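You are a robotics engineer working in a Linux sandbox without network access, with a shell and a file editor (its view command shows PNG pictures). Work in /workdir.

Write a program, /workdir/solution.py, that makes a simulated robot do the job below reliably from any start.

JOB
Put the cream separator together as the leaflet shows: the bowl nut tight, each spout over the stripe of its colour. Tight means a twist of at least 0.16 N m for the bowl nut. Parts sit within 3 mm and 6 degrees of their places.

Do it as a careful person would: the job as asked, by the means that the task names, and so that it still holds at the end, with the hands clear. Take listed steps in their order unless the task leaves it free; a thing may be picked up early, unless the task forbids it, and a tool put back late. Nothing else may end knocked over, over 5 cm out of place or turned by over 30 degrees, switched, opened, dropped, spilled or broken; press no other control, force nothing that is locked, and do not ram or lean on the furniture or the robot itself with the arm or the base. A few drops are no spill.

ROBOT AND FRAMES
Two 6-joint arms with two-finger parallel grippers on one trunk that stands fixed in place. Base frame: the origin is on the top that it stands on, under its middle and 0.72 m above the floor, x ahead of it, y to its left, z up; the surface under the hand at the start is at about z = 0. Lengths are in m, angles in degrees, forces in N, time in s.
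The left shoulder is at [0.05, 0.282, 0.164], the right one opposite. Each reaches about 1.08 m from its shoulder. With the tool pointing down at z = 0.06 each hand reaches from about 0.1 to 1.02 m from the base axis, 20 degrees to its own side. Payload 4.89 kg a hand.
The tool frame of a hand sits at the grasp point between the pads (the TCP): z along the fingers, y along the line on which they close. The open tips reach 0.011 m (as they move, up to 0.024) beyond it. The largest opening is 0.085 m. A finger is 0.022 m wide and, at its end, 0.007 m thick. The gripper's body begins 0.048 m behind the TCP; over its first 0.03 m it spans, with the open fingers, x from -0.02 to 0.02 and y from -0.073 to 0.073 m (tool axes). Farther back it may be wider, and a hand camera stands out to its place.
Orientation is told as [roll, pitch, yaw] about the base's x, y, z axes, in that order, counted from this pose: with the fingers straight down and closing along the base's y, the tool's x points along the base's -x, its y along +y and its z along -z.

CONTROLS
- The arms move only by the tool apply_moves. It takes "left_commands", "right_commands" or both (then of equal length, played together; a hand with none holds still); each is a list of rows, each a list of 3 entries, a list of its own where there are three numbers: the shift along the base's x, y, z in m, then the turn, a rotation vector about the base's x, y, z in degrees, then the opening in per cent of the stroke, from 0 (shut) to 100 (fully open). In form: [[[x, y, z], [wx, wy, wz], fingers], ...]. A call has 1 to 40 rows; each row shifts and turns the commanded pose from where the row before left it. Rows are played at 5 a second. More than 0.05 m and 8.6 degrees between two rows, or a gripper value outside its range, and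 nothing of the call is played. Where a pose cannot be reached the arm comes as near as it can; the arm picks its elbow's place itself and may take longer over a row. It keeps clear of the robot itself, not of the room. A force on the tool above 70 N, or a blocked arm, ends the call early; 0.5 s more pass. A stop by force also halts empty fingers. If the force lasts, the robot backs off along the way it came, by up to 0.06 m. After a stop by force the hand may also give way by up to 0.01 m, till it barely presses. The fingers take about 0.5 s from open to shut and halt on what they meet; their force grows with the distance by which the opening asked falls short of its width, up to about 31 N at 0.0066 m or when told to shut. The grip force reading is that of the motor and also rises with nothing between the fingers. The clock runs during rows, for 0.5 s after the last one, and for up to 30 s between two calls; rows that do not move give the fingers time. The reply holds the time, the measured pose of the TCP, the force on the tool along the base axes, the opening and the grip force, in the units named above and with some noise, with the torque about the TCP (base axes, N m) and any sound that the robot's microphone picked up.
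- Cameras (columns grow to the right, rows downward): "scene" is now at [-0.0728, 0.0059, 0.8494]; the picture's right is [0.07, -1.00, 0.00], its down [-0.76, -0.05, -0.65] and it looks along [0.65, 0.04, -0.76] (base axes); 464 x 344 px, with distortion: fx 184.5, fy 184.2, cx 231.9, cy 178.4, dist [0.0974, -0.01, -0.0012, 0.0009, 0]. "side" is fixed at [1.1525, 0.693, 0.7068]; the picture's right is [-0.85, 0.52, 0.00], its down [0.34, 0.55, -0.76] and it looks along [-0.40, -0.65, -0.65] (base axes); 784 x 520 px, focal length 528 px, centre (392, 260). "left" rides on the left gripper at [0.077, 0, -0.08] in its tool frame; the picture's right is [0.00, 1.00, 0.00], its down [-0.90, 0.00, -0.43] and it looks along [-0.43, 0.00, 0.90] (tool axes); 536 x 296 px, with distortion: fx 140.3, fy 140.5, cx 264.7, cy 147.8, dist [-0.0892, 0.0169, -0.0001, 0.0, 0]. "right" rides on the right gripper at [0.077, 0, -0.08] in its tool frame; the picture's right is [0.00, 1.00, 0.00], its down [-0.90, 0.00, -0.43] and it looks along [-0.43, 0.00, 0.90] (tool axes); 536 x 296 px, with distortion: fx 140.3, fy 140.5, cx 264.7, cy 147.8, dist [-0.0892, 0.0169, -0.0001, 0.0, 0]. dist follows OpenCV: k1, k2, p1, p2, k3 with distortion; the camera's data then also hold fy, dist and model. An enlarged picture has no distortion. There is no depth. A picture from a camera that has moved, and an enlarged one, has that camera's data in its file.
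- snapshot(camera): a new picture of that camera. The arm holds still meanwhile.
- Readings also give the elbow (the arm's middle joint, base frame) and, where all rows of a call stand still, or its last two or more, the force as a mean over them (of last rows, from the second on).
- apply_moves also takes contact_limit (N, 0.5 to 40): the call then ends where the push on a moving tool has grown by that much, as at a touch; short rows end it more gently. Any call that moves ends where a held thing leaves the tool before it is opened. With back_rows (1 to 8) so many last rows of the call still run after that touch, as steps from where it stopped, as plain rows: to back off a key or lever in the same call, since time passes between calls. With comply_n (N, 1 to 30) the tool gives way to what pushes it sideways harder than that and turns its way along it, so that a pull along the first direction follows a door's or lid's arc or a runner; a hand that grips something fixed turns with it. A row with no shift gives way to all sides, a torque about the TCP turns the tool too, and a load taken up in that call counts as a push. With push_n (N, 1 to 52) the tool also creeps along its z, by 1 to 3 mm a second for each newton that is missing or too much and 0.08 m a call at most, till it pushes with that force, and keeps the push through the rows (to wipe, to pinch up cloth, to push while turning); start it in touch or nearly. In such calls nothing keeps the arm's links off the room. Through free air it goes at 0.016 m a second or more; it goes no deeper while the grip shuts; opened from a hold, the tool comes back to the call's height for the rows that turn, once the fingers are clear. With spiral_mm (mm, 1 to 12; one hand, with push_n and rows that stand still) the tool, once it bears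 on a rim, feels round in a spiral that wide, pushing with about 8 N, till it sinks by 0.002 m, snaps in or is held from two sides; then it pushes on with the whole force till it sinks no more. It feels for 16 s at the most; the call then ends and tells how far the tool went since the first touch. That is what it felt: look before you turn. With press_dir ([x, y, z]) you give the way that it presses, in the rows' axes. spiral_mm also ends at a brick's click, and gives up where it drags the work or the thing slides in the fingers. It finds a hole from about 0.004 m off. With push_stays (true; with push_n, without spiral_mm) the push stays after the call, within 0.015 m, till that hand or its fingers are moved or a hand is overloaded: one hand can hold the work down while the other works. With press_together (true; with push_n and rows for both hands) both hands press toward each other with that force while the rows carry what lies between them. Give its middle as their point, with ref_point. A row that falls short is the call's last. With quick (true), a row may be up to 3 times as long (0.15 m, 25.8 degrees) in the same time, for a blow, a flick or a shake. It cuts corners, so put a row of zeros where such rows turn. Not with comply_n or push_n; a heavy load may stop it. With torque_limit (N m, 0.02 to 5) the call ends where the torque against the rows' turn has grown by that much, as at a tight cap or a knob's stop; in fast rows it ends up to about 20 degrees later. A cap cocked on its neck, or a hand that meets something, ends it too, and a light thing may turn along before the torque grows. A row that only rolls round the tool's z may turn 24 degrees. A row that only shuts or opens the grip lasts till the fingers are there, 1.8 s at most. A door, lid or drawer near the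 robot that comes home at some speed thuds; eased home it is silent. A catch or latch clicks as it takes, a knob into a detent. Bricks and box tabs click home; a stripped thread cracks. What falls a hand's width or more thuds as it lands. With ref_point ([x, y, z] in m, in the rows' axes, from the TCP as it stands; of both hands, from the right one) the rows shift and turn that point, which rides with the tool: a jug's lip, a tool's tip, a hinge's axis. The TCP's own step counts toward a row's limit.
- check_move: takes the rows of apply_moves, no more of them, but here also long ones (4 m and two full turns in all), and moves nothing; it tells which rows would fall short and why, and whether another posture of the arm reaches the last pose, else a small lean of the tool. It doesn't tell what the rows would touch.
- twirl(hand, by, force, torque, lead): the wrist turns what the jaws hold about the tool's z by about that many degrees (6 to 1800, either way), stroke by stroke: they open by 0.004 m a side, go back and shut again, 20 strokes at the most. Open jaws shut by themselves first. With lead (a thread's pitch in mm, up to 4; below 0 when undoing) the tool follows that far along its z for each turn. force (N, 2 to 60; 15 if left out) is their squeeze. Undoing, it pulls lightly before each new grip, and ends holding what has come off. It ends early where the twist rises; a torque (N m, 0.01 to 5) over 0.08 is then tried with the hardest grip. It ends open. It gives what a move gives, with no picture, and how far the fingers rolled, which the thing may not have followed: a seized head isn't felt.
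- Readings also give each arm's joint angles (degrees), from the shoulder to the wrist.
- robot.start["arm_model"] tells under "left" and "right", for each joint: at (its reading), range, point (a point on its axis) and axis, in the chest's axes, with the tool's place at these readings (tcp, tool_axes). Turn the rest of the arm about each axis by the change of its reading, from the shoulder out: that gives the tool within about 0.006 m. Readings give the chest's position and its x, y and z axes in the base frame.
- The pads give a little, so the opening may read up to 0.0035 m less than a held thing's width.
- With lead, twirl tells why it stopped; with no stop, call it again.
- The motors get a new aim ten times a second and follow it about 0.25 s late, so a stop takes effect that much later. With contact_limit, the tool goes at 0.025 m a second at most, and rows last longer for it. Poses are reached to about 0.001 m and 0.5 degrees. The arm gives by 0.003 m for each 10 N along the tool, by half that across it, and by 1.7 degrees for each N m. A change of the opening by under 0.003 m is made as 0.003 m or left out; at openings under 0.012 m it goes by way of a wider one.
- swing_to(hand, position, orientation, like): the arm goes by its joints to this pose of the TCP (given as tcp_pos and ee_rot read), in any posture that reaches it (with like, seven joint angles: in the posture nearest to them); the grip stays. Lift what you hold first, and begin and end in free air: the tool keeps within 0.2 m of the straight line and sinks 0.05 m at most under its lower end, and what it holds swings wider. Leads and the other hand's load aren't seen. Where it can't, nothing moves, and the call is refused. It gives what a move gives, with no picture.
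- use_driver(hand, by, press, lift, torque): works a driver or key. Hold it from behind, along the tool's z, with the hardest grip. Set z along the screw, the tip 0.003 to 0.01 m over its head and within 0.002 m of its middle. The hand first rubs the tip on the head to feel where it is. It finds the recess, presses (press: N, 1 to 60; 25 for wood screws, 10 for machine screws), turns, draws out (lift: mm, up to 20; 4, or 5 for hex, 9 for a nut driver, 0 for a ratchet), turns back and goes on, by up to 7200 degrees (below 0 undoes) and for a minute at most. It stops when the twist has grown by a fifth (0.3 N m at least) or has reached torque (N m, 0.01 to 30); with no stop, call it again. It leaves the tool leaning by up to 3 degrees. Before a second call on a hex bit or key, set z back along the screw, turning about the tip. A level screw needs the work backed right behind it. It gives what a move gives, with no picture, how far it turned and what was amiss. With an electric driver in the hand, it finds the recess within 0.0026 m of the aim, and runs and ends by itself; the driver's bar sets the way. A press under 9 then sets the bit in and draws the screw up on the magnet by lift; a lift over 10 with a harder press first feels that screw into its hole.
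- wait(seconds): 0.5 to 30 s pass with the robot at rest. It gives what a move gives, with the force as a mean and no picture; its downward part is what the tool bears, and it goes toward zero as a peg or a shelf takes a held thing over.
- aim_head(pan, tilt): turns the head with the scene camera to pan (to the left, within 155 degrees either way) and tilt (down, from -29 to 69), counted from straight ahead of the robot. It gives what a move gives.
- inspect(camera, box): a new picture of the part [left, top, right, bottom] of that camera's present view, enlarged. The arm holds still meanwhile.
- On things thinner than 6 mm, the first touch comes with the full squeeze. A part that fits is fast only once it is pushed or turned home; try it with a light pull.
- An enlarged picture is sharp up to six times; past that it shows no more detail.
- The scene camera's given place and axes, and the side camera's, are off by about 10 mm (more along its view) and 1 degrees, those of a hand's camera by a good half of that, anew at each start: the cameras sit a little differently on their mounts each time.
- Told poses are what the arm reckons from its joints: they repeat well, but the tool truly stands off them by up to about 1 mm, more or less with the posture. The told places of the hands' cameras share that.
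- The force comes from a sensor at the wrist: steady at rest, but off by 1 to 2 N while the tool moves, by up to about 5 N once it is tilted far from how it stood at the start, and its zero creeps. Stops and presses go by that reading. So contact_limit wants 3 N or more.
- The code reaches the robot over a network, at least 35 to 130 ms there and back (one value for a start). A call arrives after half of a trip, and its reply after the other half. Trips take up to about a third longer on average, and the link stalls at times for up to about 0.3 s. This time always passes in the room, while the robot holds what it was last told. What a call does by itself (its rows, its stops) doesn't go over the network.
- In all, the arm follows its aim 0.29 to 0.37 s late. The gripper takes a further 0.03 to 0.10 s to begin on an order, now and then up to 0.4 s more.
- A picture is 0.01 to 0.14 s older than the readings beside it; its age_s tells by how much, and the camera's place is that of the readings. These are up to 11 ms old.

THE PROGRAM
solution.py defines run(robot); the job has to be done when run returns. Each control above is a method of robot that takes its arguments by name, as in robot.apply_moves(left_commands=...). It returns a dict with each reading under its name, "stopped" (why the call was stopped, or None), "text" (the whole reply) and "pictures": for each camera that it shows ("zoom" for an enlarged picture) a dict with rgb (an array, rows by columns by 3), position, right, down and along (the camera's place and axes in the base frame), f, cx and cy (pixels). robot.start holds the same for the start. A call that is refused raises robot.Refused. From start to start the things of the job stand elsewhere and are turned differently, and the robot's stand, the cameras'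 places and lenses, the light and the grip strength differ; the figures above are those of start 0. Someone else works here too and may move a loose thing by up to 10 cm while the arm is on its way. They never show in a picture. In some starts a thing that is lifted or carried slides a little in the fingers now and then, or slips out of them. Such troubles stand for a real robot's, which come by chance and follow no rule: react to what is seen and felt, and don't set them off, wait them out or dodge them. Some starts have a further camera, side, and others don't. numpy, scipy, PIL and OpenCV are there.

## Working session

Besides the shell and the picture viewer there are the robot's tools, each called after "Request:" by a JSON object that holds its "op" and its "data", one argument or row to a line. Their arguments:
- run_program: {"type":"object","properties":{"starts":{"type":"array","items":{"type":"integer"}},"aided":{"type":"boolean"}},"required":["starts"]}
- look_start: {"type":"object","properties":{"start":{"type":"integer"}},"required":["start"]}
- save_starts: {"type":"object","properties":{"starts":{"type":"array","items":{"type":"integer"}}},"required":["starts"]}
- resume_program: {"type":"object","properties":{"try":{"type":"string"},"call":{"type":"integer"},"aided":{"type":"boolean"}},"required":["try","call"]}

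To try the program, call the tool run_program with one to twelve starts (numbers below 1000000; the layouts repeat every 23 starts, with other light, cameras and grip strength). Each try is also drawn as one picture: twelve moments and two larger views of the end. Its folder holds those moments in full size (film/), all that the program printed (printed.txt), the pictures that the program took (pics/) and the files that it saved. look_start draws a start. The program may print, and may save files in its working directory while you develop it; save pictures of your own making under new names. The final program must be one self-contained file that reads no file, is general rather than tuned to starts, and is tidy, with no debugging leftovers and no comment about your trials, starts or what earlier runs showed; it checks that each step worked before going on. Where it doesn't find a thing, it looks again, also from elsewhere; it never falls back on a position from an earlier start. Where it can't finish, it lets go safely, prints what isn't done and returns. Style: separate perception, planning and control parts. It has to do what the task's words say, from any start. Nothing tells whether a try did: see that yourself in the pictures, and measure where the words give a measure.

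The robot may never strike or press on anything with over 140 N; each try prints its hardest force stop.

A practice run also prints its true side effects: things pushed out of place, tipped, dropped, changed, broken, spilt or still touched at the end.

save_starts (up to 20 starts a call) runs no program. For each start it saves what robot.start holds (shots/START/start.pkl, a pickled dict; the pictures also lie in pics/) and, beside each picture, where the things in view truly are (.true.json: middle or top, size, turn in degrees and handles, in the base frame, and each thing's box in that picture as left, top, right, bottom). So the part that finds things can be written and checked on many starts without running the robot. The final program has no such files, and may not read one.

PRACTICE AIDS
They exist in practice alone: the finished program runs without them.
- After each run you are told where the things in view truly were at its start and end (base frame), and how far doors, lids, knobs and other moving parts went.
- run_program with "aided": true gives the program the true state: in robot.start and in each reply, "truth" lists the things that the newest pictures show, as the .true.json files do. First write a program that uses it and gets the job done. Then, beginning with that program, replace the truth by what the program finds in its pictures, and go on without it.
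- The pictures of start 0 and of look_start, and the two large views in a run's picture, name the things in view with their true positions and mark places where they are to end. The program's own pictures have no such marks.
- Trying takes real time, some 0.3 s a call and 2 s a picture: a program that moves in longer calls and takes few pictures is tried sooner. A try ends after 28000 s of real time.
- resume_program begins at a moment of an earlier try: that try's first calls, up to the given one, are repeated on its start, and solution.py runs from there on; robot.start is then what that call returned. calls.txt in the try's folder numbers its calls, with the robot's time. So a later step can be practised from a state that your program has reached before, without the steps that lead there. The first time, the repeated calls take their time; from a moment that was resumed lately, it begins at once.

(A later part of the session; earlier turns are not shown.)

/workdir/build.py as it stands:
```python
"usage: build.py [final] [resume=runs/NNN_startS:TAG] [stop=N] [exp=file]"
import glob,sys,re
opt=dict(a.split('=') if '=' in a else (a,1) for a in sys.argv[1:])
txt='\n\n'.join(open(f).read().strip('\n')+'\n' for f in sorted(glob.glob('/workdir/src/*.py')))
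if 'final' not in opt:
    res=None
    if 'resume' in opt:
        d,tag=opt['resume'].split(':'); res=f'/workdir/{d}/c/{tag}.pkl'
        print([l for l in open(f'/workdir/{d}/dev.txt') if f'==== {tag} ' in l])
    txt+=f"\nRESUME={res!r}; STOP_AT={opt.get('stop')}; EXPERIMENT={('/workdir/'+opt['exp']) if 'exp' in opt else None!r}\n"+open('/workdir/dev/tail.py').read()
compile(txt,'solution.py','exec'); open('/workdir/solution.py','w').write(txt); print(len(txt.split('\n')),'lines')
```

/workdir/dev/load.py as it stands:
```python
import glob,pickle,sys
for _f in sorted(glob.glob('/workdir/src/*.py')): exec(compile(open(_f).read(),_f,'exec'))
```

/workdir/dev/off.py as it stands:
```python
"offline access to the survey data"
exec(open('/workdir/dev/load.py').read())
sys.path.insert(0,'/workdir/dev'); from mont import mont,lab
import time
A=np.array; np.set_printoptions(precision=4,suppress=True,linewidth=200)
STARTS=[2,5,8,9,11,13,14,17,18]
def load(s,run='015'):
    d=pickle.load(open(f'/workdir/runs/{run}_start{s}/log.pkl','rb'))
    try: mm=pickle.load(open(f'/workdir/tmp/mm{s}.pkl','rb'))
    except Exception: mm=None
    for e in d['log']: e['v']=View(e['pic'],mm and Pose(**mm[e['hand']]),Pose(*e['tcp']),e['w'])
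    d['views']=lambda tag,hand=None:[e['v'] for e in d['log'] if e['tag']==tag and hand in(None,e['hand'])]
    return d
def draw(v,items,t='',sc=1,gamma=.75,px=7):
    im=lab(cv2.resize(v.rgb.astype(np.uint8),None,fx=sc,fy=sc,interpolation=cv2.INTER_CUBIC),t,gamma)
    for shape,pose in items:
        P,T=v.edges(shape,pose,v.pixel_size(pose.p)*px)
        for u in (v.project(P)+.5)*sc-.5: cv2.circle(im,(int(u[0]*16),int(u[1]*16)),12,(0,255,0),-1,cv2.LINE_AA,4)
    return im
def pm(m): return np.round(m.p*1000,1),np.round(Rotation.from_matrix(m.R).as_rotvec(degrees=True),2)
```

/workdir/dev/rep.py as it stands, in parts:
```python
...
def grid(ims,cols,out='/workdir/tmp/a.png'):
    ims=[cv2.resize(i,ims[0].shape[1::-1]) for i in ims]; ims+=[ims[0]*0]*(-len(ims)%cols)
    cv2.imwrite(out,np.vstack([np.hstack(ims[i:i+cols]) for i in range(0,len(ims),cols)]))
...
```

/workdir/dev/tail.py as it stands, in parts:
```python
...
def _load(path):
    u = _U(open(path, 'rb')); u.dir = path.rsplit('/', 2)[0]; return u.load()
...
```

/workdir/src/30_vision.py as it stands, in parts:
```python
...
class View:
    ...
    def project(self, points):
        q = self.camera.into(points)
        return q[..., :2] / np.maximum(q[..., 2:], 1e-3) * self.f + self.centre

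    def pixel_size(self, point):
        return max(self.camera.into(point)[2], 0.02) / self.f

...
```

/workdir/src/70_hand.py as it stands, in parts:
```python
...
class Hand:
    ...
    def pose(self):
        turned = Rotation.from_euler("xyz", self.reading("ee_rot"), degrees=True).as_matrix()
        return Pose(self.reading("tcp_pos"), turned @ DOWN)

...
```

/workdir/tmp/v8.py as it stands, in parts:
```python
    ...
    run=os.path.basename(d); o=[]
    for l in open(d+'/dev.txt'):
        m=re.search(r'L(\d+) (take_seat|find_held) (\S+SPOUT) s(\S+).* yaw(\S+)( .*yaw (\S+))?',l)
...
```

```bash
cd /workdir; cat tmp/x_drop.py; cat dev/rep.py; cat tmp/sub.py; ls runs/025_start49/c
```

```text
def experiment(job):
    scene, planner, crew, scout, fitter = job.scene, job.crew.planner, job.crew, job.scout, job.fitter
    scout.take_stock(); scout.check_round = lambda *a: None
    rng = np.random.default_rng(int(abs(scene.stack[0].pose.p[0]) * 1e7)); out = []
    names = {**_TRUE}; order = [top_cone, disc, disc, distributor, disc, foot, nut, hood, ring, disc, tin_float, chamber, cream_spout, milk_spout, tank]
    for kind in order:
        things = [t for t in scene.loose if t.kind is kind and not getattr(t, 'done', 0)]
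        if not things: continue
        thing = things[rng.integers(len(things))]; thing.done = 1; step = next(s for s in STEPS if s.kind is kind)
        way = planner.transfer(thing, thing.pose, Pose(scene.stack[0].pose.p + UP * .13, turn('z', scene.stripes.get(kind, 0))), step)
        if not way: print(kind.name, 'no way'); continue
        try:
            hand = fitter.pick(thing, way); origin = way.start.p; carried = rng.random() < .3
            to = hand.pose.shifted([*rng.normal(0, .004, 2), -rng.uniform(0, .04)])
            if carried: to = Pose(hand.pose.p + (way.place.hover.p + UP * .05 - hand.pose.p) * rng.uniform(.3, .7), hand.pose.R)
            to = Pose(to.p, to.R @ turn('y', rng.normal(0, 4)) @ turn('x', rng.normal(0, 2)))
            hand.go(to); spot = thing.middle * [1, 1, 0]; height = thing.pose.p[2]; at = thing.pose
            hand.thing = None; hand.fingers(way.grip.width + .005); hand.rise(.03)
            near = Block(spot - [0.14, 0.14, 0], spot + [0.14, 0.14, 0.05]); views = []; truths = []
            for turned in (0, 120, -120):
                views += scout.views_of(near.corners, spot, 0.3, turned); truths += _D.truth
            name = _TRUE[_name(kind.shape)]; known = [t.middle for t in scene.loose if t is not thing and t.kind is kind]
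            ts = [t for t in truths if t['name'] == name and all(np.linalg.norm(k - t['centre']) > .012 for k in known)]
            t = min(ts, key=lambda t: gap(t['centre'], spot), default=None)
            print(f"{kind.name:15s} {'carry' if carried else 'lift '} h{height:.2f}", t and f"off {gap(t['centre'], spot) * 1000:.0f} z{t['centre'][2] * 1000:.0f} tilt {t['tilt']}")
            _dump(dict(scene=vars(scene), thing=thing, at=at, views=views, truth=t, truths=truths, calls=_D.calls), f'c/drop{len(out)}.pkl'); out.append(t)
            if t: thing.pose = Pose(np.array(t['centre']) - kind.shape.middle)
            else: scene.loose.remove(thing)
        except Trouble as e:
            print(kind.name, 'trouble', e); h = crew.hands[way.side]; h.thing = None; h.fingers(way.grip.opening); h.rise(.08)
"offline replay helpers: L(run,n) loads a logged locate call; show(run,[n...]) draws them to tmp/a.png"
exec(open('/workdir/dev/off.py').read())
RESUME=STOP_AT=EXPERIMENT=None
exec(open('/workdir/dev/tail.py').read())
def rdir(run): return glob.glob(f'/workdir/runs/{run}')[0]
def L(run,n): return _load(f'{rdir(run)}/l/{n}.pkl')
def CK(run,tag):
    ck=_load(f'{rdir(run)}/c/{tag}.pkl'); sc=Scene(); vars(sc).update(ck['scene']); st=pickle.load(open(f'{rdir(run)}/c/start.pkl','rb'))
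    return sc,Planner(sc,{h:Arm(st['arm_model'][h],A(st['chest position'])) for h in OTHER}),ck
def grid(ims,cols,out='/workdir/tmp/a.png'):
    ims=[cv2.resize(i,ims[0].shape[1::-1]) for i in ims]; ims+=[ims[0]*0]*(-len(ims)%cols)
    cv2.imwrite(out,np.vstack([np.hstack(ims[i:i+cols]) for i in range(0,len(ims),cols)]))
def show(items,cols=3,sc=1,last=False):
    ims=[]
    for run,n in items:
        r=L(run,n)
        if r[0]=='search': ims+=[draw(v,[r[3].solid],f'{n} search',sc) for v in r[1][:3]]; continue
        who,views,shape,poses,a,k,f=r
        for v in (views[-1:] if last else views):
            im=lab(cv2.resize(v.rgb.astype(np.uint8),None,fx=sc,fy=sc,interpolation=cv2.INTER_CUBIC),f'{n} {who} {_name(shape)} {f.support:.2f}',.75)
            P,T=v.edges(shape,f.pose,v.pixel_size(f.pose.p)*9,a[2] if len(a)>2 else ())
            for u in (v.project(P)+.5)*sc-.5: cv2.circle(im,(int(u[0]*16),int(u[1]*16)),12,(0,255,0),-1,cv2.LINE_AA,4)
            ims.append(im)
    grid(ims,cols)
if __name__=='__main__' and sys.argv[0].endswith('rep.py'): show([(sys.argv[1],int(n)) for n in sys.argv[2:]])
def blame(room,tool,near=.03):
    links,roll,spare=room.arm.posture(tool); o=[]
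    for k,l in enumerate(links):
        c,r=link_balls([l])
        for sh,p in room.solids:
            d=(sh.distance(p.into(c))-r).min()
            if d<near: o.append(f'{k}:{_name(sh)}:{d*1000:.0f}')
    e=links[0][1]-links[0][0]
    return f'bearing {room.arm.bearing(tool):.1f} elev {np.degrees(np.arctan2(e[2],e@level(room.arm.bearing(tool)))):.1f} spare {spare:.3f}',o
def sub(f,a,b,n=1):
    p=f'/workdir/src/{f}'; s=open(p).read(); assert s.count(a)>=1,(f,a); open(p,'w').write(s.replace(a,b) if n==0 else s.replace(a,b,n))
def cut(f,a,b,new):
    p=f'/workdir/src/{f}'; s=open(p).read(); i=s.index(a); j=s.index(b,i) if b else len(s); open(p,'w').write(s[:i]+new+s[j:])
drop0.pkl
drop1.pkl
drop10.pkl
drop11.pkl
drop12.pkl
drop13.pkl
drop2.pkl
drop3.pkl
drop4.pkl
drop5.pkl
drop6.pkl
drop7.pkl
drop8.pkl
drop9.pkl
start.pkl
```

```bash
cd /workdir; cat > tmp/d0.py <<'EOF'
exec(open('/workdir/dev/rep.py').read().split("if __name__")[0])
import glob
for f in sorted(glob.glob('runs/025_start*/c/drop*.pkl'), key=lambda f:(f.split('/')[1],int(f.split('drop')[1][:-4]))):
    d=_load(f); t=d['truth']
    print(f.split('/')[1][4:], f.split('/')[-1], d['thing'].kind.name, 'was',np.round(d['thing'].pose.p,3), {k:v for k,v in t.items() if k not in('box','name','size')} if t else None)
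EOF
python3 tmp/d0.py 2>&1 | cut -c1-260 | head -90
```

```text
start48 drop0.pkl green top cone was [ 0.764 -0.302  0.091] {'centre': [0.761, -0.301, 0.037], 'yaw': 98.0, 'tilt': 34, 'foot_top_z': [0.005, 0.068]}
start48 drop1.pkl cone disc was [ 0.845 -0.39   0.101] {'centre': [0.839, -0.392, 0.033], 'yaw': 96.0, 'tilt': 35, 'foot_top_z': [0.003, 0.062]}
start48 drop2.pkl cone disc was [ 0.79  -0.206  0.191] {'centre': [0.786, -0.205, 0.024], 'yaw': 89.0, 'tilt': 13, 'foot_top_z': [0.008, 0.041]}
start48 drop3.pkl cone disc was [ 0.927 -0.301  0.113] {'centre': [0.983, -0.266, 0.009], 'yaw': 174.0, 'tilt': 175, 'foot_top_z': [-0.002, 0.019]}
start48 drop4.pkl bowl foot was [ 0.652 -0.262  0.082] {'centre': [0.647, -0.26, 0.058], 'yaw': 91.0, 'tilt': 0, 'foot_top_z': [0.01, 0.106]}
start48 drop5.pkl cone disc was [ 0.785 -0.318  0.169] {'centre': [0.848, -0.409, 0.035], 'yaw': -73.0, 'tilt': 40, 'foot_top_z': [0.003, 0.067]}
start48 drop6.pkl float was [ 0.914 -0.055  0.084] None
start48 drop7.pkl float chamber was [0.897 0.061 0.093] None
start48 drop8.pkl yellow spout was [0.899 0.2   0.107] None
start48 drop9.pkl blue spout was [0.735 0.046 0.117] {'centre': [0.765, 0.039, 0.053], 'yaw': 0.0, 'tilt': 0, 'foot_top_z': [0.01, 0.096]}
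start48 drop10.pkl milk tank was [0.724 0.077 0.167] {'centre': [0.725, 0.144, 0.05], 'yaw': 108.0, 'tilt': 0, 'foot_top_z': [0.01, 0.09]}
start49 drop0.pkl green top cone was [ 0.729 -0.135  0.183] {'centre': [0.74, -0.215, 0.029], 'yaw': -97.0, 'tilt': 121, 'foot_top_z': [-0.011, 0.068]}
start49 drop1.pkl cone disc was [ 0.778 -0.155  0.175] {'centre': [0.778, -0.156, 0.018], 'yaw': 87.0, 'tilt': 0, 'foot_top_z': [0.01, 0.026]}
start49 drop2.pkl cone disc was [ 0.753 -0.346  0.09 ] {'centre': [0.75, -0.344, 0.03], 'yaw': 91.0, 'tilt': 0, 'foot_top_z': [0.022, 0.038]}
start49 drop3.pkl distributor was [ 0.85  -0.176  0.095] {'centre': [0.85, -0.177, 0.039], 'yaw': -105.0, 'tilt': 0, 'foot_top_z': [0.01, 0.068]}
start49 drop4.pkl cone disc was [ 0.925 -0.259  0.109] {'centre': [0.922, -0.257, 0.03], 'yaw': 88.0, 'tilt': 0, 'foot_top_z': [0.022, 0.038]}
start49 drop5.pkl bowl nut was [ 0.797 -0.025  0.152] None
start49 drop6.pkl bowl hood was [ 0.648 -0.298  0.103] {'centre': [0.647, -0.294, 0.042], 'yaw': 102.0, 'tilt': 0, 'foot_top_z': [0.01, 0.074]}
start49 drop7.pkl rubber ring was [ 0.655 -0.43   0.092] {'centre': [0.655, -0.43, 0.025], 'yaw': 85.0, 'tilt': 0, 'foot_top_z': [0.022, 0.027]}
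start49 drop8.pkl cone disc was [ 0.846 -0.296  0.161] {'centre': [0.854, -0.289, 0.03], 'yaw': 94.0, 'tilt': 27, 'foot_top_z': [0.006, 0.054]}
start49 drop9.pkl float was [ 0.816 -0.03   0.174] None
start49 drop10.pkl float chamber was [0.91  0.118 0.113] None
start49 drop11.pkl yellow spout was [0.907 0.247 0.085] None
start49 drop12.pkl blue spout was [0.716 0.049 0.162] {'centre': [0.761, 0.09, 0.053], 'yaw': 0.0, 'tilt': 0, 'foot_top_z': [0.01, 0.096]}
start49 drop13.pkl milk tank was [0.688 0.37  0.156] {'centre': [0.687, 0.371, 0.05], 'yaw': -84.0, 'tilt': 0, 'foot_top_z': [0.01, 0.09]}
start50 drop0.pkl green top cone was [ 0.737 -0.217  0.166] {'centre': [0.738, -0.217, 0.023], 'yaw': 90.0, 'tilt': 0, 'foot_top_z': [0.01, 0.037]}
start50 drop1.pkl cone disc was [ 0.915 -0.396  0.105] {'centre': [0.907, -0.399, 0.032], 'yaw': 78.0, 'tilt': 31, 'foot_top_z': [0.004, 0.059]}
start50 drop2.pkl cone disc was [ 0.832 -0.309  0.089] {'centre': [0.826, -0.315, 0.032], 'yaw': 105.0, 'tilt': 33, 'foot_top_z': [0.006, 0.058]}
start50 drop3.pkl cone disc was [ 0.832 -0.381  0.109] {'centre': [0.834, -0.381, 0.032], 'yaw': 90.0, 'tilt': 32, 'foot_top_z': [0.006, 0.057]}
start50 drop4.pkl bowl foot was [ 0.671 -0.213  0.151] {'centre': [0.673, -0.212, 0.058], 'yaw': 90.0, 'tilt': 0, 'foot_top_z': [0.01, 0.106]}
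start50 drop5.pkl bowl nut was [0.767 0.129 0.086] None
start50 drop6.pkl bowl hood was [ 0.692 -0.213  0.181] {'centre': [0.678, -0.212, 0.076], 'yaw': 88.0, 'tilt': 12, 'foot_top_z': [0.037, 0.115]}
start50 drop7.pkl rubber ring was [ 0.654 -0.485  0.094] {'centre': [0.653, -0.483, 0.025], 'yaw': 93.0, 'tilt': 0, 'foot_top_z': [0.022, 0.027]}
start50 drop8.pkl cone disc was [ 0.743 -0.393  0.095] {'centre': [0.742, -0.392, 0.032], 'yaw': 101.0, 'tilt': 33, 'foot_top_z': [0.003, 0.061]}
start50 drop9.pkl float was [ 0.805 -0.086  0.173] None
start50 drop10.pkl float chamber was [0.907 0.067 0.103] None
start50 drop11.pkl yellow spout was [0.903 0.196 0.101] None
start50 drop12.pkl blue spout was [0.715 0.044 0.085] {'centre': [0.729, 0.036, 0.053], 'yaw': -3.0, 'tilt': 0, 'foot_top_z': [0.01, 0.096]}
start50 drop13.pkl milk tank was [0.71  0.307 0.116] {'centre': [0.705, 0.305, 0.05], 'yaw': 95.0, 'tilt': 0, 'foot_top_z': [0.01, 0.09]}
start55 drop0.pkl green top cone was [ 0.784 -0.301  0.172] {'centre': [0.785, -0.307, 0.029], 'yaw': 89.0, 'tilt': 12, 'foot_top_z': [0.009, 0.049]}
start55 drop1.pkl cone disc was [ 0.841 -0.384  0.16 ] {'centre': [0.837, -0.388, 0.026], 'yaw': 93.0, 'tilt': 19, 'foot_top_z': [0.008, 0.045]}
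start55 drop2.pkl cone disc was [ 0.973 -0.58   0.114] {'centre': [0.976, -0.572, 0.032], 'yaw': 97.0, 'tilt': 32, 'foot_top_z': [0.006, 0.057]}
start55 drop3.pkl distributor was [ 0.955 -0.308  0.084] {'centre': [0.954, -0.308, 0.039], 'yaw': -106.0, 'tilt': 0, 'foot_top_z': [0.01, 0.068]}
start55 drop4.pkl cone disc was [ 0.807 -0.49   0.108] {'centre': [0.811, -0.486, 0.032], 'yaw': 63.0, 'tilt': 33, 'foot_top_z': [0.006, 0.058]}
start55 drop5.pkl bowl foot was [ 0.704 -0.362  0.094] {'centre': [0.704, -0.362, 0.058], 'yaw': 90.0, 'tilt': 0, 'foot_top_z': [0.01, 0.106]}
start55 drop6.pkl bowl nut was [ 0.887 -0.237  0.099] None
start55 drop7.pkl bowl hood was [ 0.71  -0.463  0.108] {'centre': [0.715, -0.458, 0.042], 'yaw': 90.0, 'tilt': 0, 'foot_top_z': [0.01, 0.074]}
start55 drop8.pkl rubber ring was [ 0.713 -0.588  0.106] {'centre': [0.715, -0.59, 0.025], 'yaw': 91.0, 'tilt': 0, 'foot_top_z': [0.022, 0.027]}
start55 drop9.pkl cone disc was [ 0.975 -0.49   0.119] {'centre': [0.973, -0.491, 0.033], 'yaw': 96.0, 'tilt': 33, 'foot_top_z': [0.004, 0.061]}
start55 drop10.pkl float was [ 0.888 -0.173  0.152] None
start55 drop11.pkl float chamber was [ 0.952 -0.032  0.116] None
start55 drop12.pkl blue spout was [ 0.76  -0.034  0.112] {'centre': [0.788, -0.016, 0.053], 'yaw': 17.0, 'tilt': 0, 'foot_top_z': [0.01, 0.096]}
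start55 drop13.pkl milk tank was [0.735 0.046 0.179] {'centre': [0.713, 0.086, 0.051], 'yaw': -83.0, 'tilt': 2, 'foot_top_z': [0.007, 0.095]}
start59 drop0.pkl green top cone was [ 0.73  -0.094  0.178] {'centre': [0.698, -0.189, 0.029], 'yaw': 2.0, 'tilt': 119, 'foot_top_z': [-0.002, 0.061]}
start59 drop1.pkl cone disc was [ 0.835 -0.207  0.113] {'centre': [0.836, -0.208, 0.03], 'yaw': 90.0, 'tilt': 0, 'foot_top_z': [0.022, 0.038]}
start59 drop2.pkl cone disc was [ 0.756 -0.39   0.106] {'centre': [0.755, -0.388, 0.033], 'yaw': 83.0, 'tilt': 34, 'foot_top_z': [0.005, 0.061]}
start59 drop3.pkl distributor was [ 0.761 -0.049  0.193] {'centre': [0.845, -0.176, 0.027], 'yaw': 113.0, 'tilt': 106, 'foot_top_z': [-0.012, 0.065]}
start59 drop4.pkl cone disc was [ 0.771 -0.183  0.177] {'centre': [0.774, -0.183, 0.033], 'yaw': 95.0, 'tilt': 35, 'foot_top_z': [0.003, 0.062]}
start59 drop5.pkl bowl foot was [ 0.648 -0.166  0.101] {'centre': [0.649, -0.165, 0.058], 'yaw': 90.0, 'tilt': 0, 'foot_top_z': [0.01, 0.106]}
start59 drop6.pkl rubber ring was [ 0.658 -0.383  0.097] {'centre': [0.656, -0.386, 0.025], 'yaw': 85.0, 'tilt': 0, 'foot_top_z': [0.022, 0.027]}
start59 drop7.pkl cone disc was [ 0.84  -0.297  0.123] {'centre': [0.842, -0.296, 0.032], 'yaw': 98.0, 'tilt': 35, 'foot_top_z': [0.006, 0.059]}
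start59 drop8.pkl float was [0.899 0.049 0.09 ] None
start59 drop9.pkl float chamber was [0.794 0.062 0.188] None
start59 drop10.pkl yellow spout was [0.893 0.373 0.143] None
start63 drop0.pkl green top cone was [ 0.742 -0.284  0.156] {'centre': [0.74, -0.283, 0.03], 'yaw': 89.0, 'tilt': 14, 'foot_top_z': [0.009, 0.051]}
start63 drop1.pkl cone disc was [ 0.844 -0.282  0.164] {'centre': [0.873, -0.314, 0.018], 'yaw': -111.0, 'tilt': 180, 'foot_top_z': [0.01, 0.026]}
start63 drop2.pkl cone disc was [ 0.78  -0.264  0.169] {'centre': [0.788, -0.25, 0.025], 'yaw': 80.0, 'tilt': 15, 'foot_top_z': [0.007, 0.043]}
start63 drop3.pkl distributor was [ 0.834 -0.252  0.105] {'centre': [0.835, -0.25, 0.039], 'yaw': -153.0, 'tilt': 0, 'foot_top_z': [0.01, 0.068]}
start63 drop4.pkl cone disc was [ 0.75  -0.442  0.124] {'centre': [0.74, -0.437, 0.032], 'yaw': 77.0, 'tilt': 31, 'foot_top_z': [0.005, 0.059]}
start63 drop5.pkl bowl foot was [ 0.654 -0.301  0.111] {'centre': [0.658, -0.302, 0.058], 'yaw': 63.0, 'tilt': 0, 'foot_top_z': [0.01, 0.106]}
start63 drop6.pkl bowl hood was [ 0.661 -0.43   0.083] {'centre': [0.659, -0.428, 0.042], 'yaw': 90.0, 'tilt': 0, 'foot_top_z': [0.01, 0.074]}
start63 drop7.pkl cone disc was [ 0.788 -0.288  0.189] {'centre': [0.79, -0.29, 0.03], 'yaw': 87.0, 'tilt': 27, 'foot_top_z': [0.004, 0.056]}
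start63 drop8.pkl float was [ 0.829 -0.132  0.162] None
start63 drop9.pkl float chamber was [ 0.8   -0.087  0.179] None
start63 drop10.pkl yellow spout was [0.861 0.242 0.154] None
start63 drop11.pkl blue spout was [ 0.724 -0.003  0.106] {'centre': [0.734, 0.004, 0.053], 'yaw': 7.0, 'tilt': 0, 'foot_top_z': [0.01, 0.096]}
start63 drop12.pkl milk tank was [0.671 0.248 0.121] {'centre': [0.671, 0.269, 0.05], 'yaw': -15.0, 'tilt': 0, 'foot_top_z': [0.01, 0.09]}
```

```bash
cd /workdir; cat dev/off.py | head -40; cat > tmp/d1.py <<'EOF'
exec(open('/workdir/dev/rep.py').read().split("if __name__")[0])
ims=[]
for r,n in (('48',0),('48',1),('48',3),('48',5),('49',0),('50',2),('55',1),('59',3),('63',7)):
    d=_load(f'runs/025_start{r}/c/drop{n}.pkl'); c=np.array(d['truth']['centre'])
    for v in d['views'][:2]:
        u=v.project(c).astype(int); h=int(.055/v.pixel_size(c))
        im=np.pad(v.rgb,((h,h),(h,h),(0,0)))[u[1]:u[1]+2*h,u[0]:u[0]+2*h]
        ims.append(lab(cv2.resize(im.astype(np.uint8),(240,240),interpolation=cv2.INTER_CUBIC),f"{r}/{n} t{d['truth']['tilt']} {v.pixel_size(c)*1000:.2f}mm",.5))
grid(ims,6)
EOF
python3 tmp/d1.py
```

```text
"offline access to the survey data"
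exec(open('/workdir/dev/load.py').read())
sys.path.insert(0,'/workdir/dev'); from mont import mont,lab
import time
A=np.array; np.set_printoptions(precision=4,suppress=True,linewidth=200)
STARTS=[2,5,8,9,11,13,14,17,18]
def load(s,run='015'):
    d=pickle.load(open(f'/workdir/runs/{run}_start{s}/log.pkl','rb'))
    try: mm=pickle.load(open(f'/workdir/tmp/mm{s}.pkl','rb'))
    except Exception: mm=None
    for e in d['log']: e['v']=View(e['pic'],mm and Pose(**mm[e['hand']]),Pose(*e['tcp']),e['w'])
    d['views']=lambda tag,hand=None:[e['v'] for e in d['log'] if e['tag']==tag and hand in(None,e['hand'])]
    return d
def draw(v,items,t='',sc=1,gamma=.75,px=7):
    im=lab(cv2.resize(v.rgb.astype(np.uint8),None,fx=sc,fy=sc,interpolation=cv2.INTER_CUBIC),t,gamma)
    for shape,pose in items:
        P,T=v.edges(shape,pose,v.pixel_size(pose.p)*px)
        for u in (v.project(P)+.5)*sc-.5: cv2.circle(im,(int(u[0]*16),int(u[1]*16)),12,(0,255,0),-1,cv2.LINE_AA,4)
    return im
def pm(m): return np.round(m.p*1000,1),np.round(Rotation.from_matrix(m.R).as_rotvec(degrees=True),2)
```

View /workdir/tmp/a.png

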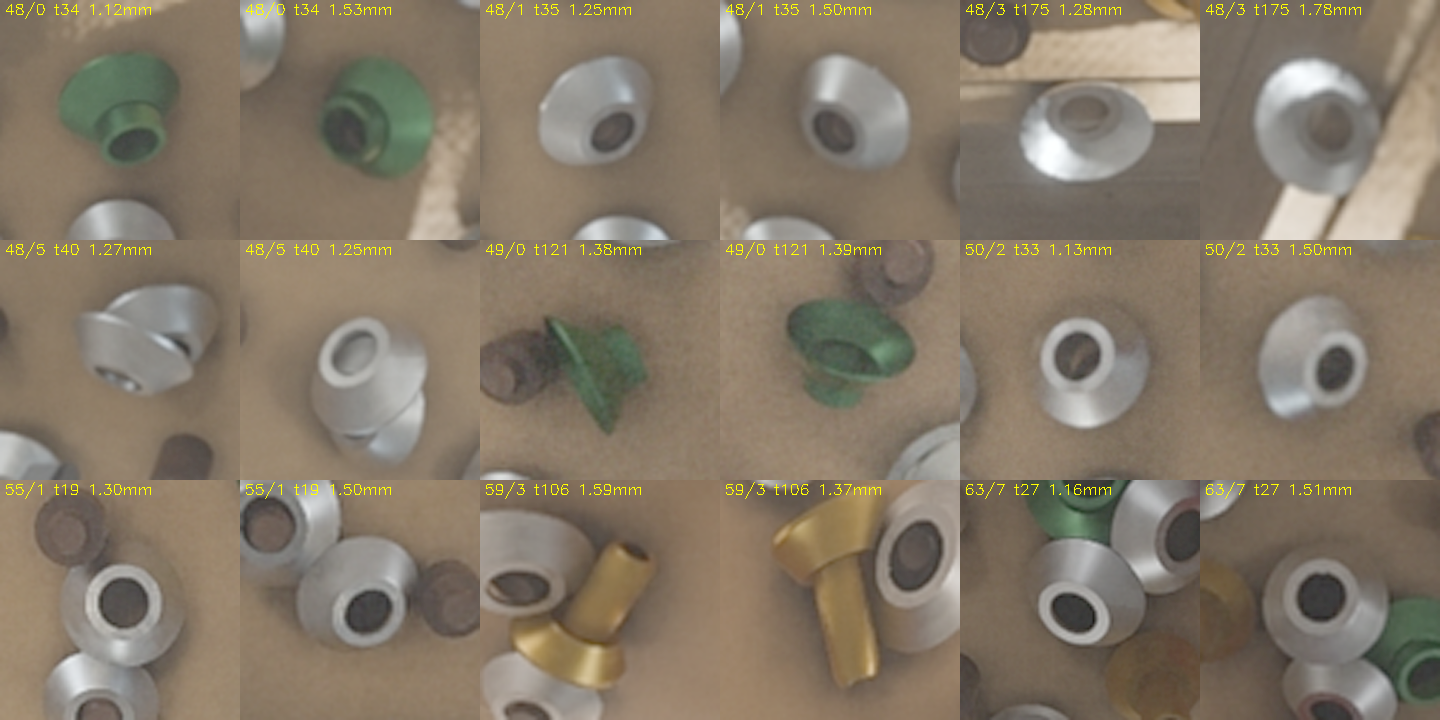

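```bash
cd /workdir; grep -H '!!!!' runs/0{18,20,23,24}_*/dev.txt | sed 's/runs\///; s/\/dev.txt//' | awk '{$2="";print}' | cut -c1-120 | sort | uniq -c | sort -k2,2 | awk '{ $1=$1; print }' | grep -v 'dev stop' | head -70
```

```text
1 018_start0: 176.2 !!!! it has slid too far in the fingers
1 018_start0: 245.8 !!!! it slipped out of the fingers
1 018_start9: 176.2 !!!! it has slid too far in the fingers
1 018_start9: 216.5 !!!! it has slid too far in the fingers
1 018_start9: 252.6 !!!! it has slid too far in the fingers
1 018_start9: 291.0 !!!! it has slid too far in the fingers
1 018_start9: 332.9 !!!! it has slid too far in the fingers
1 020_start24: 677.5 !!!! the yellow spout is not where it was
1 020_start24: 835.1 !!!! the stopper is not where it was
1 020_start26: 782.1 !!!! the fingers met something on their way
1 020_start26: 960.8 !!!! the stopper is not where it was
1 020_start27: 832.5 !!!! it slipped out of the fingers
1 020_start27: 860.5 !!!! the stopper is not where it was
1 020_start27: 911.0 !!!! the stopper is not where it was
1 020_start28: 1036.2 !!!! no hand can take it from where it is
1 020_start28: 1077.9 !!!! no hand can take it from where it is
1 020_start28: 1116.4 !!!! no hand can take it from where it is
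1 020_start28: 1154.3 !!!! no hand can take it from where it is
1 020_start28: 1195.3 !!!! fitting the stopper failed again and again
1 020_start28: 1195.3 !!!! no hand can take it from where it is
1 020_start28: 951.3 !!!! no hand can take it from where it is
1 020_start28: 996.9 !!!! no hand can take it from where it is
1 020_start30: 140.6 !!!! no hand can take it from where it is
1 020_start30: 178.6 !!!! no hand can take it from where it is
1 020_start30: 214.9 !!!! no hand can take it from where it is
1 020_start30: 249.1 !!!! no hand can take it from where it is
1 020_start30: 285.8 !!!! no hand can take it from where it is
1 020_start30: 320.5 !!!! no hand can take it from where it is
1 020_start30: 353.4 !!!! fitting the rubber ring failed again and again
1 020_start30: 353.4 !!!! no hand can take it from where it is
1 020_start31: 1044.3 !!!! the fingers met something on their way
1 020_start31: 1063.9 !!!! the fingers met something on their way
1 020_start31: 1081.5 !!!! the fingers met something on their way
1 020_start31: 1098.8 !!!! the fingers met something on their way
1 020_start31: 1116.3 !!!! the fingers met something on their way
1 020_start31: 1136.0 !!!! the fingers met something on their way
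1 020_start31: 858.3 !!!! it does not sit right
1 020_start31: 898.5 !!!! it does not sit right
1 020_start33: 283.0 !!!! the bowl hood has been moved
1 020_start33: 329.7 !!!! the right arm stopped short: stopped in row 17 (right hand): the arm was blocked (upper arm on
1 020_start33: 343.8 !!!! the right arm stopped short: stopped in row 4 (right hand): the arm was blocked (upper arm on s
1 020_start33: 359.1 !!!! the right arm stopped short: stopped in row 5 (right hand): the arm was blocked (upper arm on s
1 020_start33: 374.7 !!!! the right arm stopped short: stopped in row 6 (right hand): the arm was blocked (upper arm on s
1 020_start33: 389.6 !!!! the right arm stopped short: stopped in row 7 (right hand): the arm was blocked (upper arm on s
1 020_start33: 430.9 !!!! the right arm stopped short: stopped in row 13 (right hand): the arm was blocked (upper arm on
1 020_start33: 435.1 !!!! the right arm stopped short: stopped in row 2 (right hand): the arm was blocked (upper arm on s
1 020_start33: 439.1 !!!! the right arm stopped short: stopped in row 3 (right hand): the arm was blocked (upper arm on s
1 020_start33: 443.3 !!!! the right arm stopped short: stopped in row 2 (right hand): the arm was blocked (upper arm on s
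1 020_start33: 447.4 !!!! the right arm stopped short: stopped in row 2 (right hand): the arm was blocked (upper arm on s
1 020_start33: 451.7 !!!! the right arm stopped short: stopped in row 2 (right hand): the arm was blocked (upper arm on s
1 020_start33: 455.6 !!!! fitting the cone disc failed again and again
1 020_start33: 455.6 !!!! the right arm stopped short: stopped in row 2 (right hand): the arm was blocked (upper arm on s
1 020_start34: 138.1 !!!! no hand can take it from where it is
1 020_start34: 176.9 !!!! no hand can take it from where it is
1 020_start34: 215.3 !!!! no hand can take it from where it is
1 020_start34: 253.7 !!!! no hand can take it from where it is
1 020_start34: 292.1 !!!! no hand can take it from where it is
1 020_start34: 330.4 !!!! no hand can take it from where it is
1 020_start34: 368.8 !!!! fitting the rubber ring failed again and again
1 020_start34: 368.8 !!!! no hand can take it from where it is
1 020_start37: 310.3 !!!! the right arm stopped short: stopped in row 7 (right hand): the arm was blocked (upper arm on s
1 020_start37: 348.8 !!!! the right arm stopped short: stopped in row 16 (right hand): the arm was blocked (upper arm on
1 020_start37: 352.9 !!!! the right arm stopped short: stopped in row 2 (right hand): the arm was blocked (upper arm on s
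1 020_start37: 356.7 !!!! the right arm stopped short: stopped in row 2 (right hand): the arm was blocked (upper arm on s
1 020_start37: 362.3 !!!! the right arm stopped short: stopped in row 5 (right hand): the arm was blocked (upper arm on s
1 020_start37: 368.9 !!!! the right arm stopped short: stopped in row 7 (right hand): the arm was blocked (upper arm on s
1 020_start37: 377.0 !!!! the right arm stopped short: stopped in row 11 (right hand): the arm was blocked (upper arm on
1 020_start37: 385.3 !!!! fitting the cone disc failed again and again
1 020_start37: 385.3 !!!! the right arm stopped short: stopped in row 13 (right hand): the arm was blocked (upper arm on
1 020_start40: 771.6 !!!! it does not sit right
```

```bash
cd /workdir; cat > tmp/d2.py <<'EOF'
exec(open('/workdir/dev/rep.py').read().split("if __name__")[0])
ims=[]
for f in sorted(glob.glob('runs/025_start*/c/drop*.pkl')):
    d=_load(f)
    if d['truth']: continue
    c=d['thing'].middle*[1,1,0]+[0,0,.02]
    if not d['views']: print('no views',f); continue
    v=d['views'][0]
    u=v.project(c).astype(int); h=int(.12/v.pixel_size(c))
    im=np.pad(v.rgb,((h,h),(h,h),(0,0)))[u[1]:u[1]+2*h,u[0]:u[0]+2*h]
    ims.append(lab(cv2.resize(im.astype(np.uint8),(240,240),interpolation=cv2.INTER_CUBIC),f"{f[14:16]}/{f[23:-4]} {d['thing'].kind.name}",.5))
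grid(ims,7)
EOF
python3 tmp/d2.py
```

```text
(no output)
```

View /workdir/tmp/a.png

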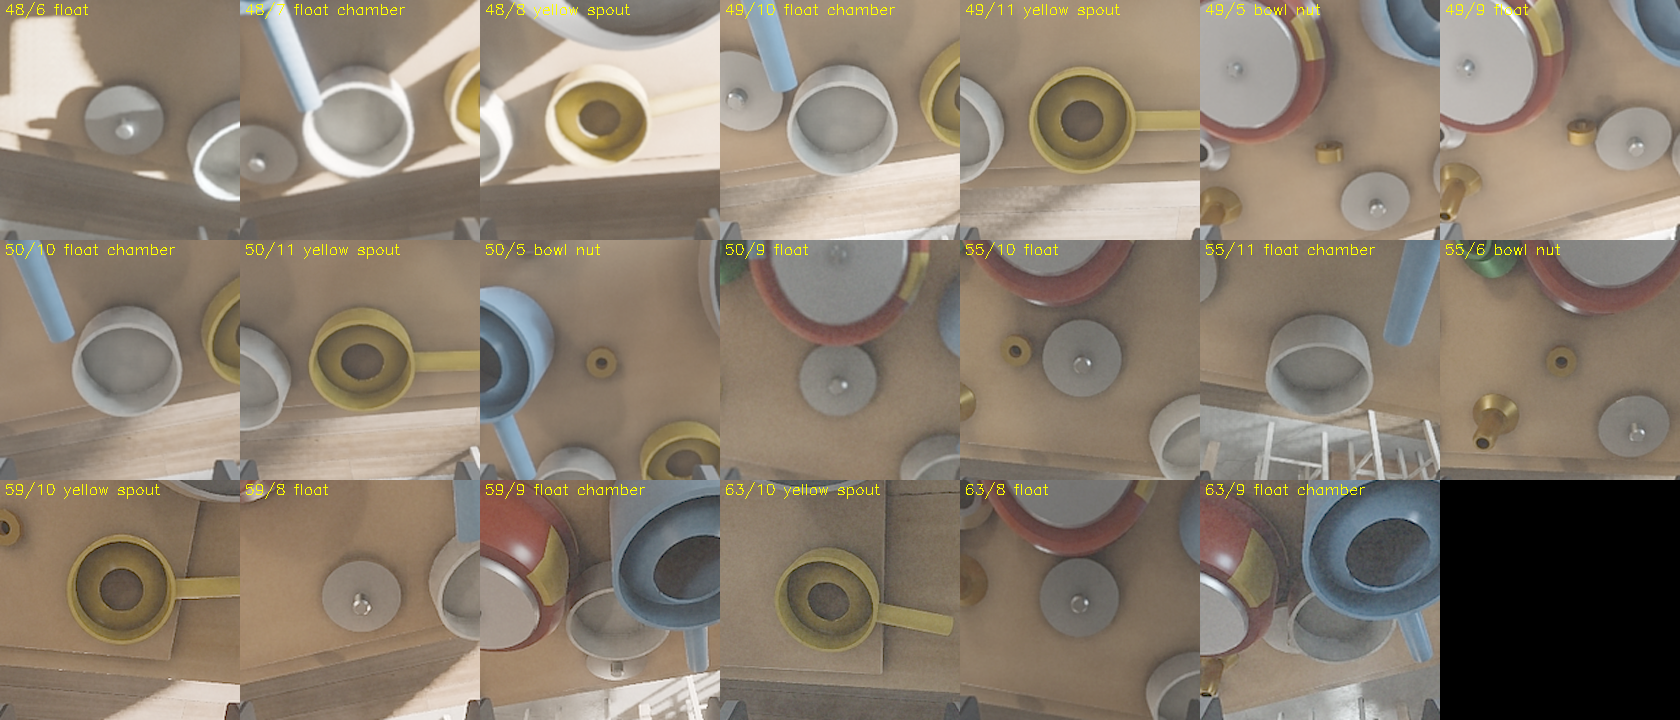

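```bash
cd /workdir; grep -H '!!!!' runs/0{23,24}_*/dev.txt | sed 's/runs\///; s/\/dev.txt//' | awk '{$2="";$3="";print}' | cut -c1-110 | sort | uniq -c | head -50; grep -h "has been moved" -B6 runs/020_start33/dev.txt | cut -c1-200 | head -12; python3 build.py >/dev/null; cp -r src tmp/src_bak4
```

```text
      1 023_start35:   !!!! fitting the bowl foot failed again and again
      1 023_start35:   !!!! it is not in sight
      1 023_start35:   !!!! no hand can take it from where it is
      1 023_start35:   !!!! the bowl foot is not where it was
      4 023_start35:   !!!! the left arm stopped short: out of reach
      1 023_start39:   !!!! fitting the stopper failed again and again
      1 023_start39:   !!!! it slipped out of the fingers
      2 023_start39:   !!!! it stands otherwise than it seemed to
      2 023_start39:   !!!! no hand can take it from where it is
      1 023_start39:   !!!! the stopper is not where it was
      1 023_start51:   !!!! the float is not where it was
      1 023_start53:   !!!! fitting the rubber ring failed again and again
      7 023_start53:   !!!! it has slid too far in the fingers
      2 023_start56:   !!!! it does not sit right
      1 023_start56:   !!!! it has slid too far in the fingers
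      1 023_start56:   !!!! it slipped out of the fingers
      1 023_start56:   !!!! the rubber ring is not where it was
      1 023_start57:   !!!! fitting the blue spout failed again and again
      2 023_start57:   !!!! it has slid too far in the fingers
      1 023_start57:   !!!! the stopper has been moved
      7 023_start57:   !!!! there is no free way to carry it
      1 023_start60:   !!!! it cannot be lined up with its place
      1 023_start60:   !!!! the bowl hood is not where it was
      1 023_start64:   !!!! it stands otherwise than it seemed to
      1 024_start39:   !!!! the bowl foot is not where it was
      1 024_start48:   !!!! fitting the yellow spout failed again and again
      9 024_start48:   !!!! it is not in sight
      1 024_start53:   !!!! the bowl foot is not where it was
      1 024_start54:   !!!! it does not sit right
      1 024_start54:   !!!! it is not in sight
      1 024_start55:   !!!! the milk tank is not where it was
      3 024_start56:   !!!! it slipped out of the fingers
      1 024_start56:   !!!! the stopper is not where it was
      1 024_start57:   !!!! the bowl nut is not where it was
      1 024_start57:   !!!! the stopper has been moved
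      1 024_start59:   !!!! it slipped out of the fingers
 145  275.9   L66 confirm HOOD s0.05 n481 d(4.2,0.0,0.5) a0.0 tilt0.0 | true(21.6,54.9,-0.2) tilt 0
 145  275.9 confirm bowl hood False [0.0s]
 146  277.4     r 1 (749.9,-396.3,142.0) [-0.   0.1 -0.1] w84.7 F[-0.6, 0.1, -0.4] Mz0.02 
 147  278.9     r 4 (647.2,-387.1,210.1) [-10.   -0.   -0.1] w84.7 F[0.0, 0.2, -1.1] Mz0.02 
 149  283.0     r 16 (647.7,-388.5,209.7) [ 1.098e+02  1.000e-01 -1.000e-01] w84.7 F[0.1, 0.1, -1.2] Mz0.03 
 150  283.0 search L67 bowl hood True (672.3,-334.2,9.6) tilt 0 | true(0.7,1.2,0.5) tilt 0 [0.7s]
 150  283.0 !!!! the bowl hood has been moved
```

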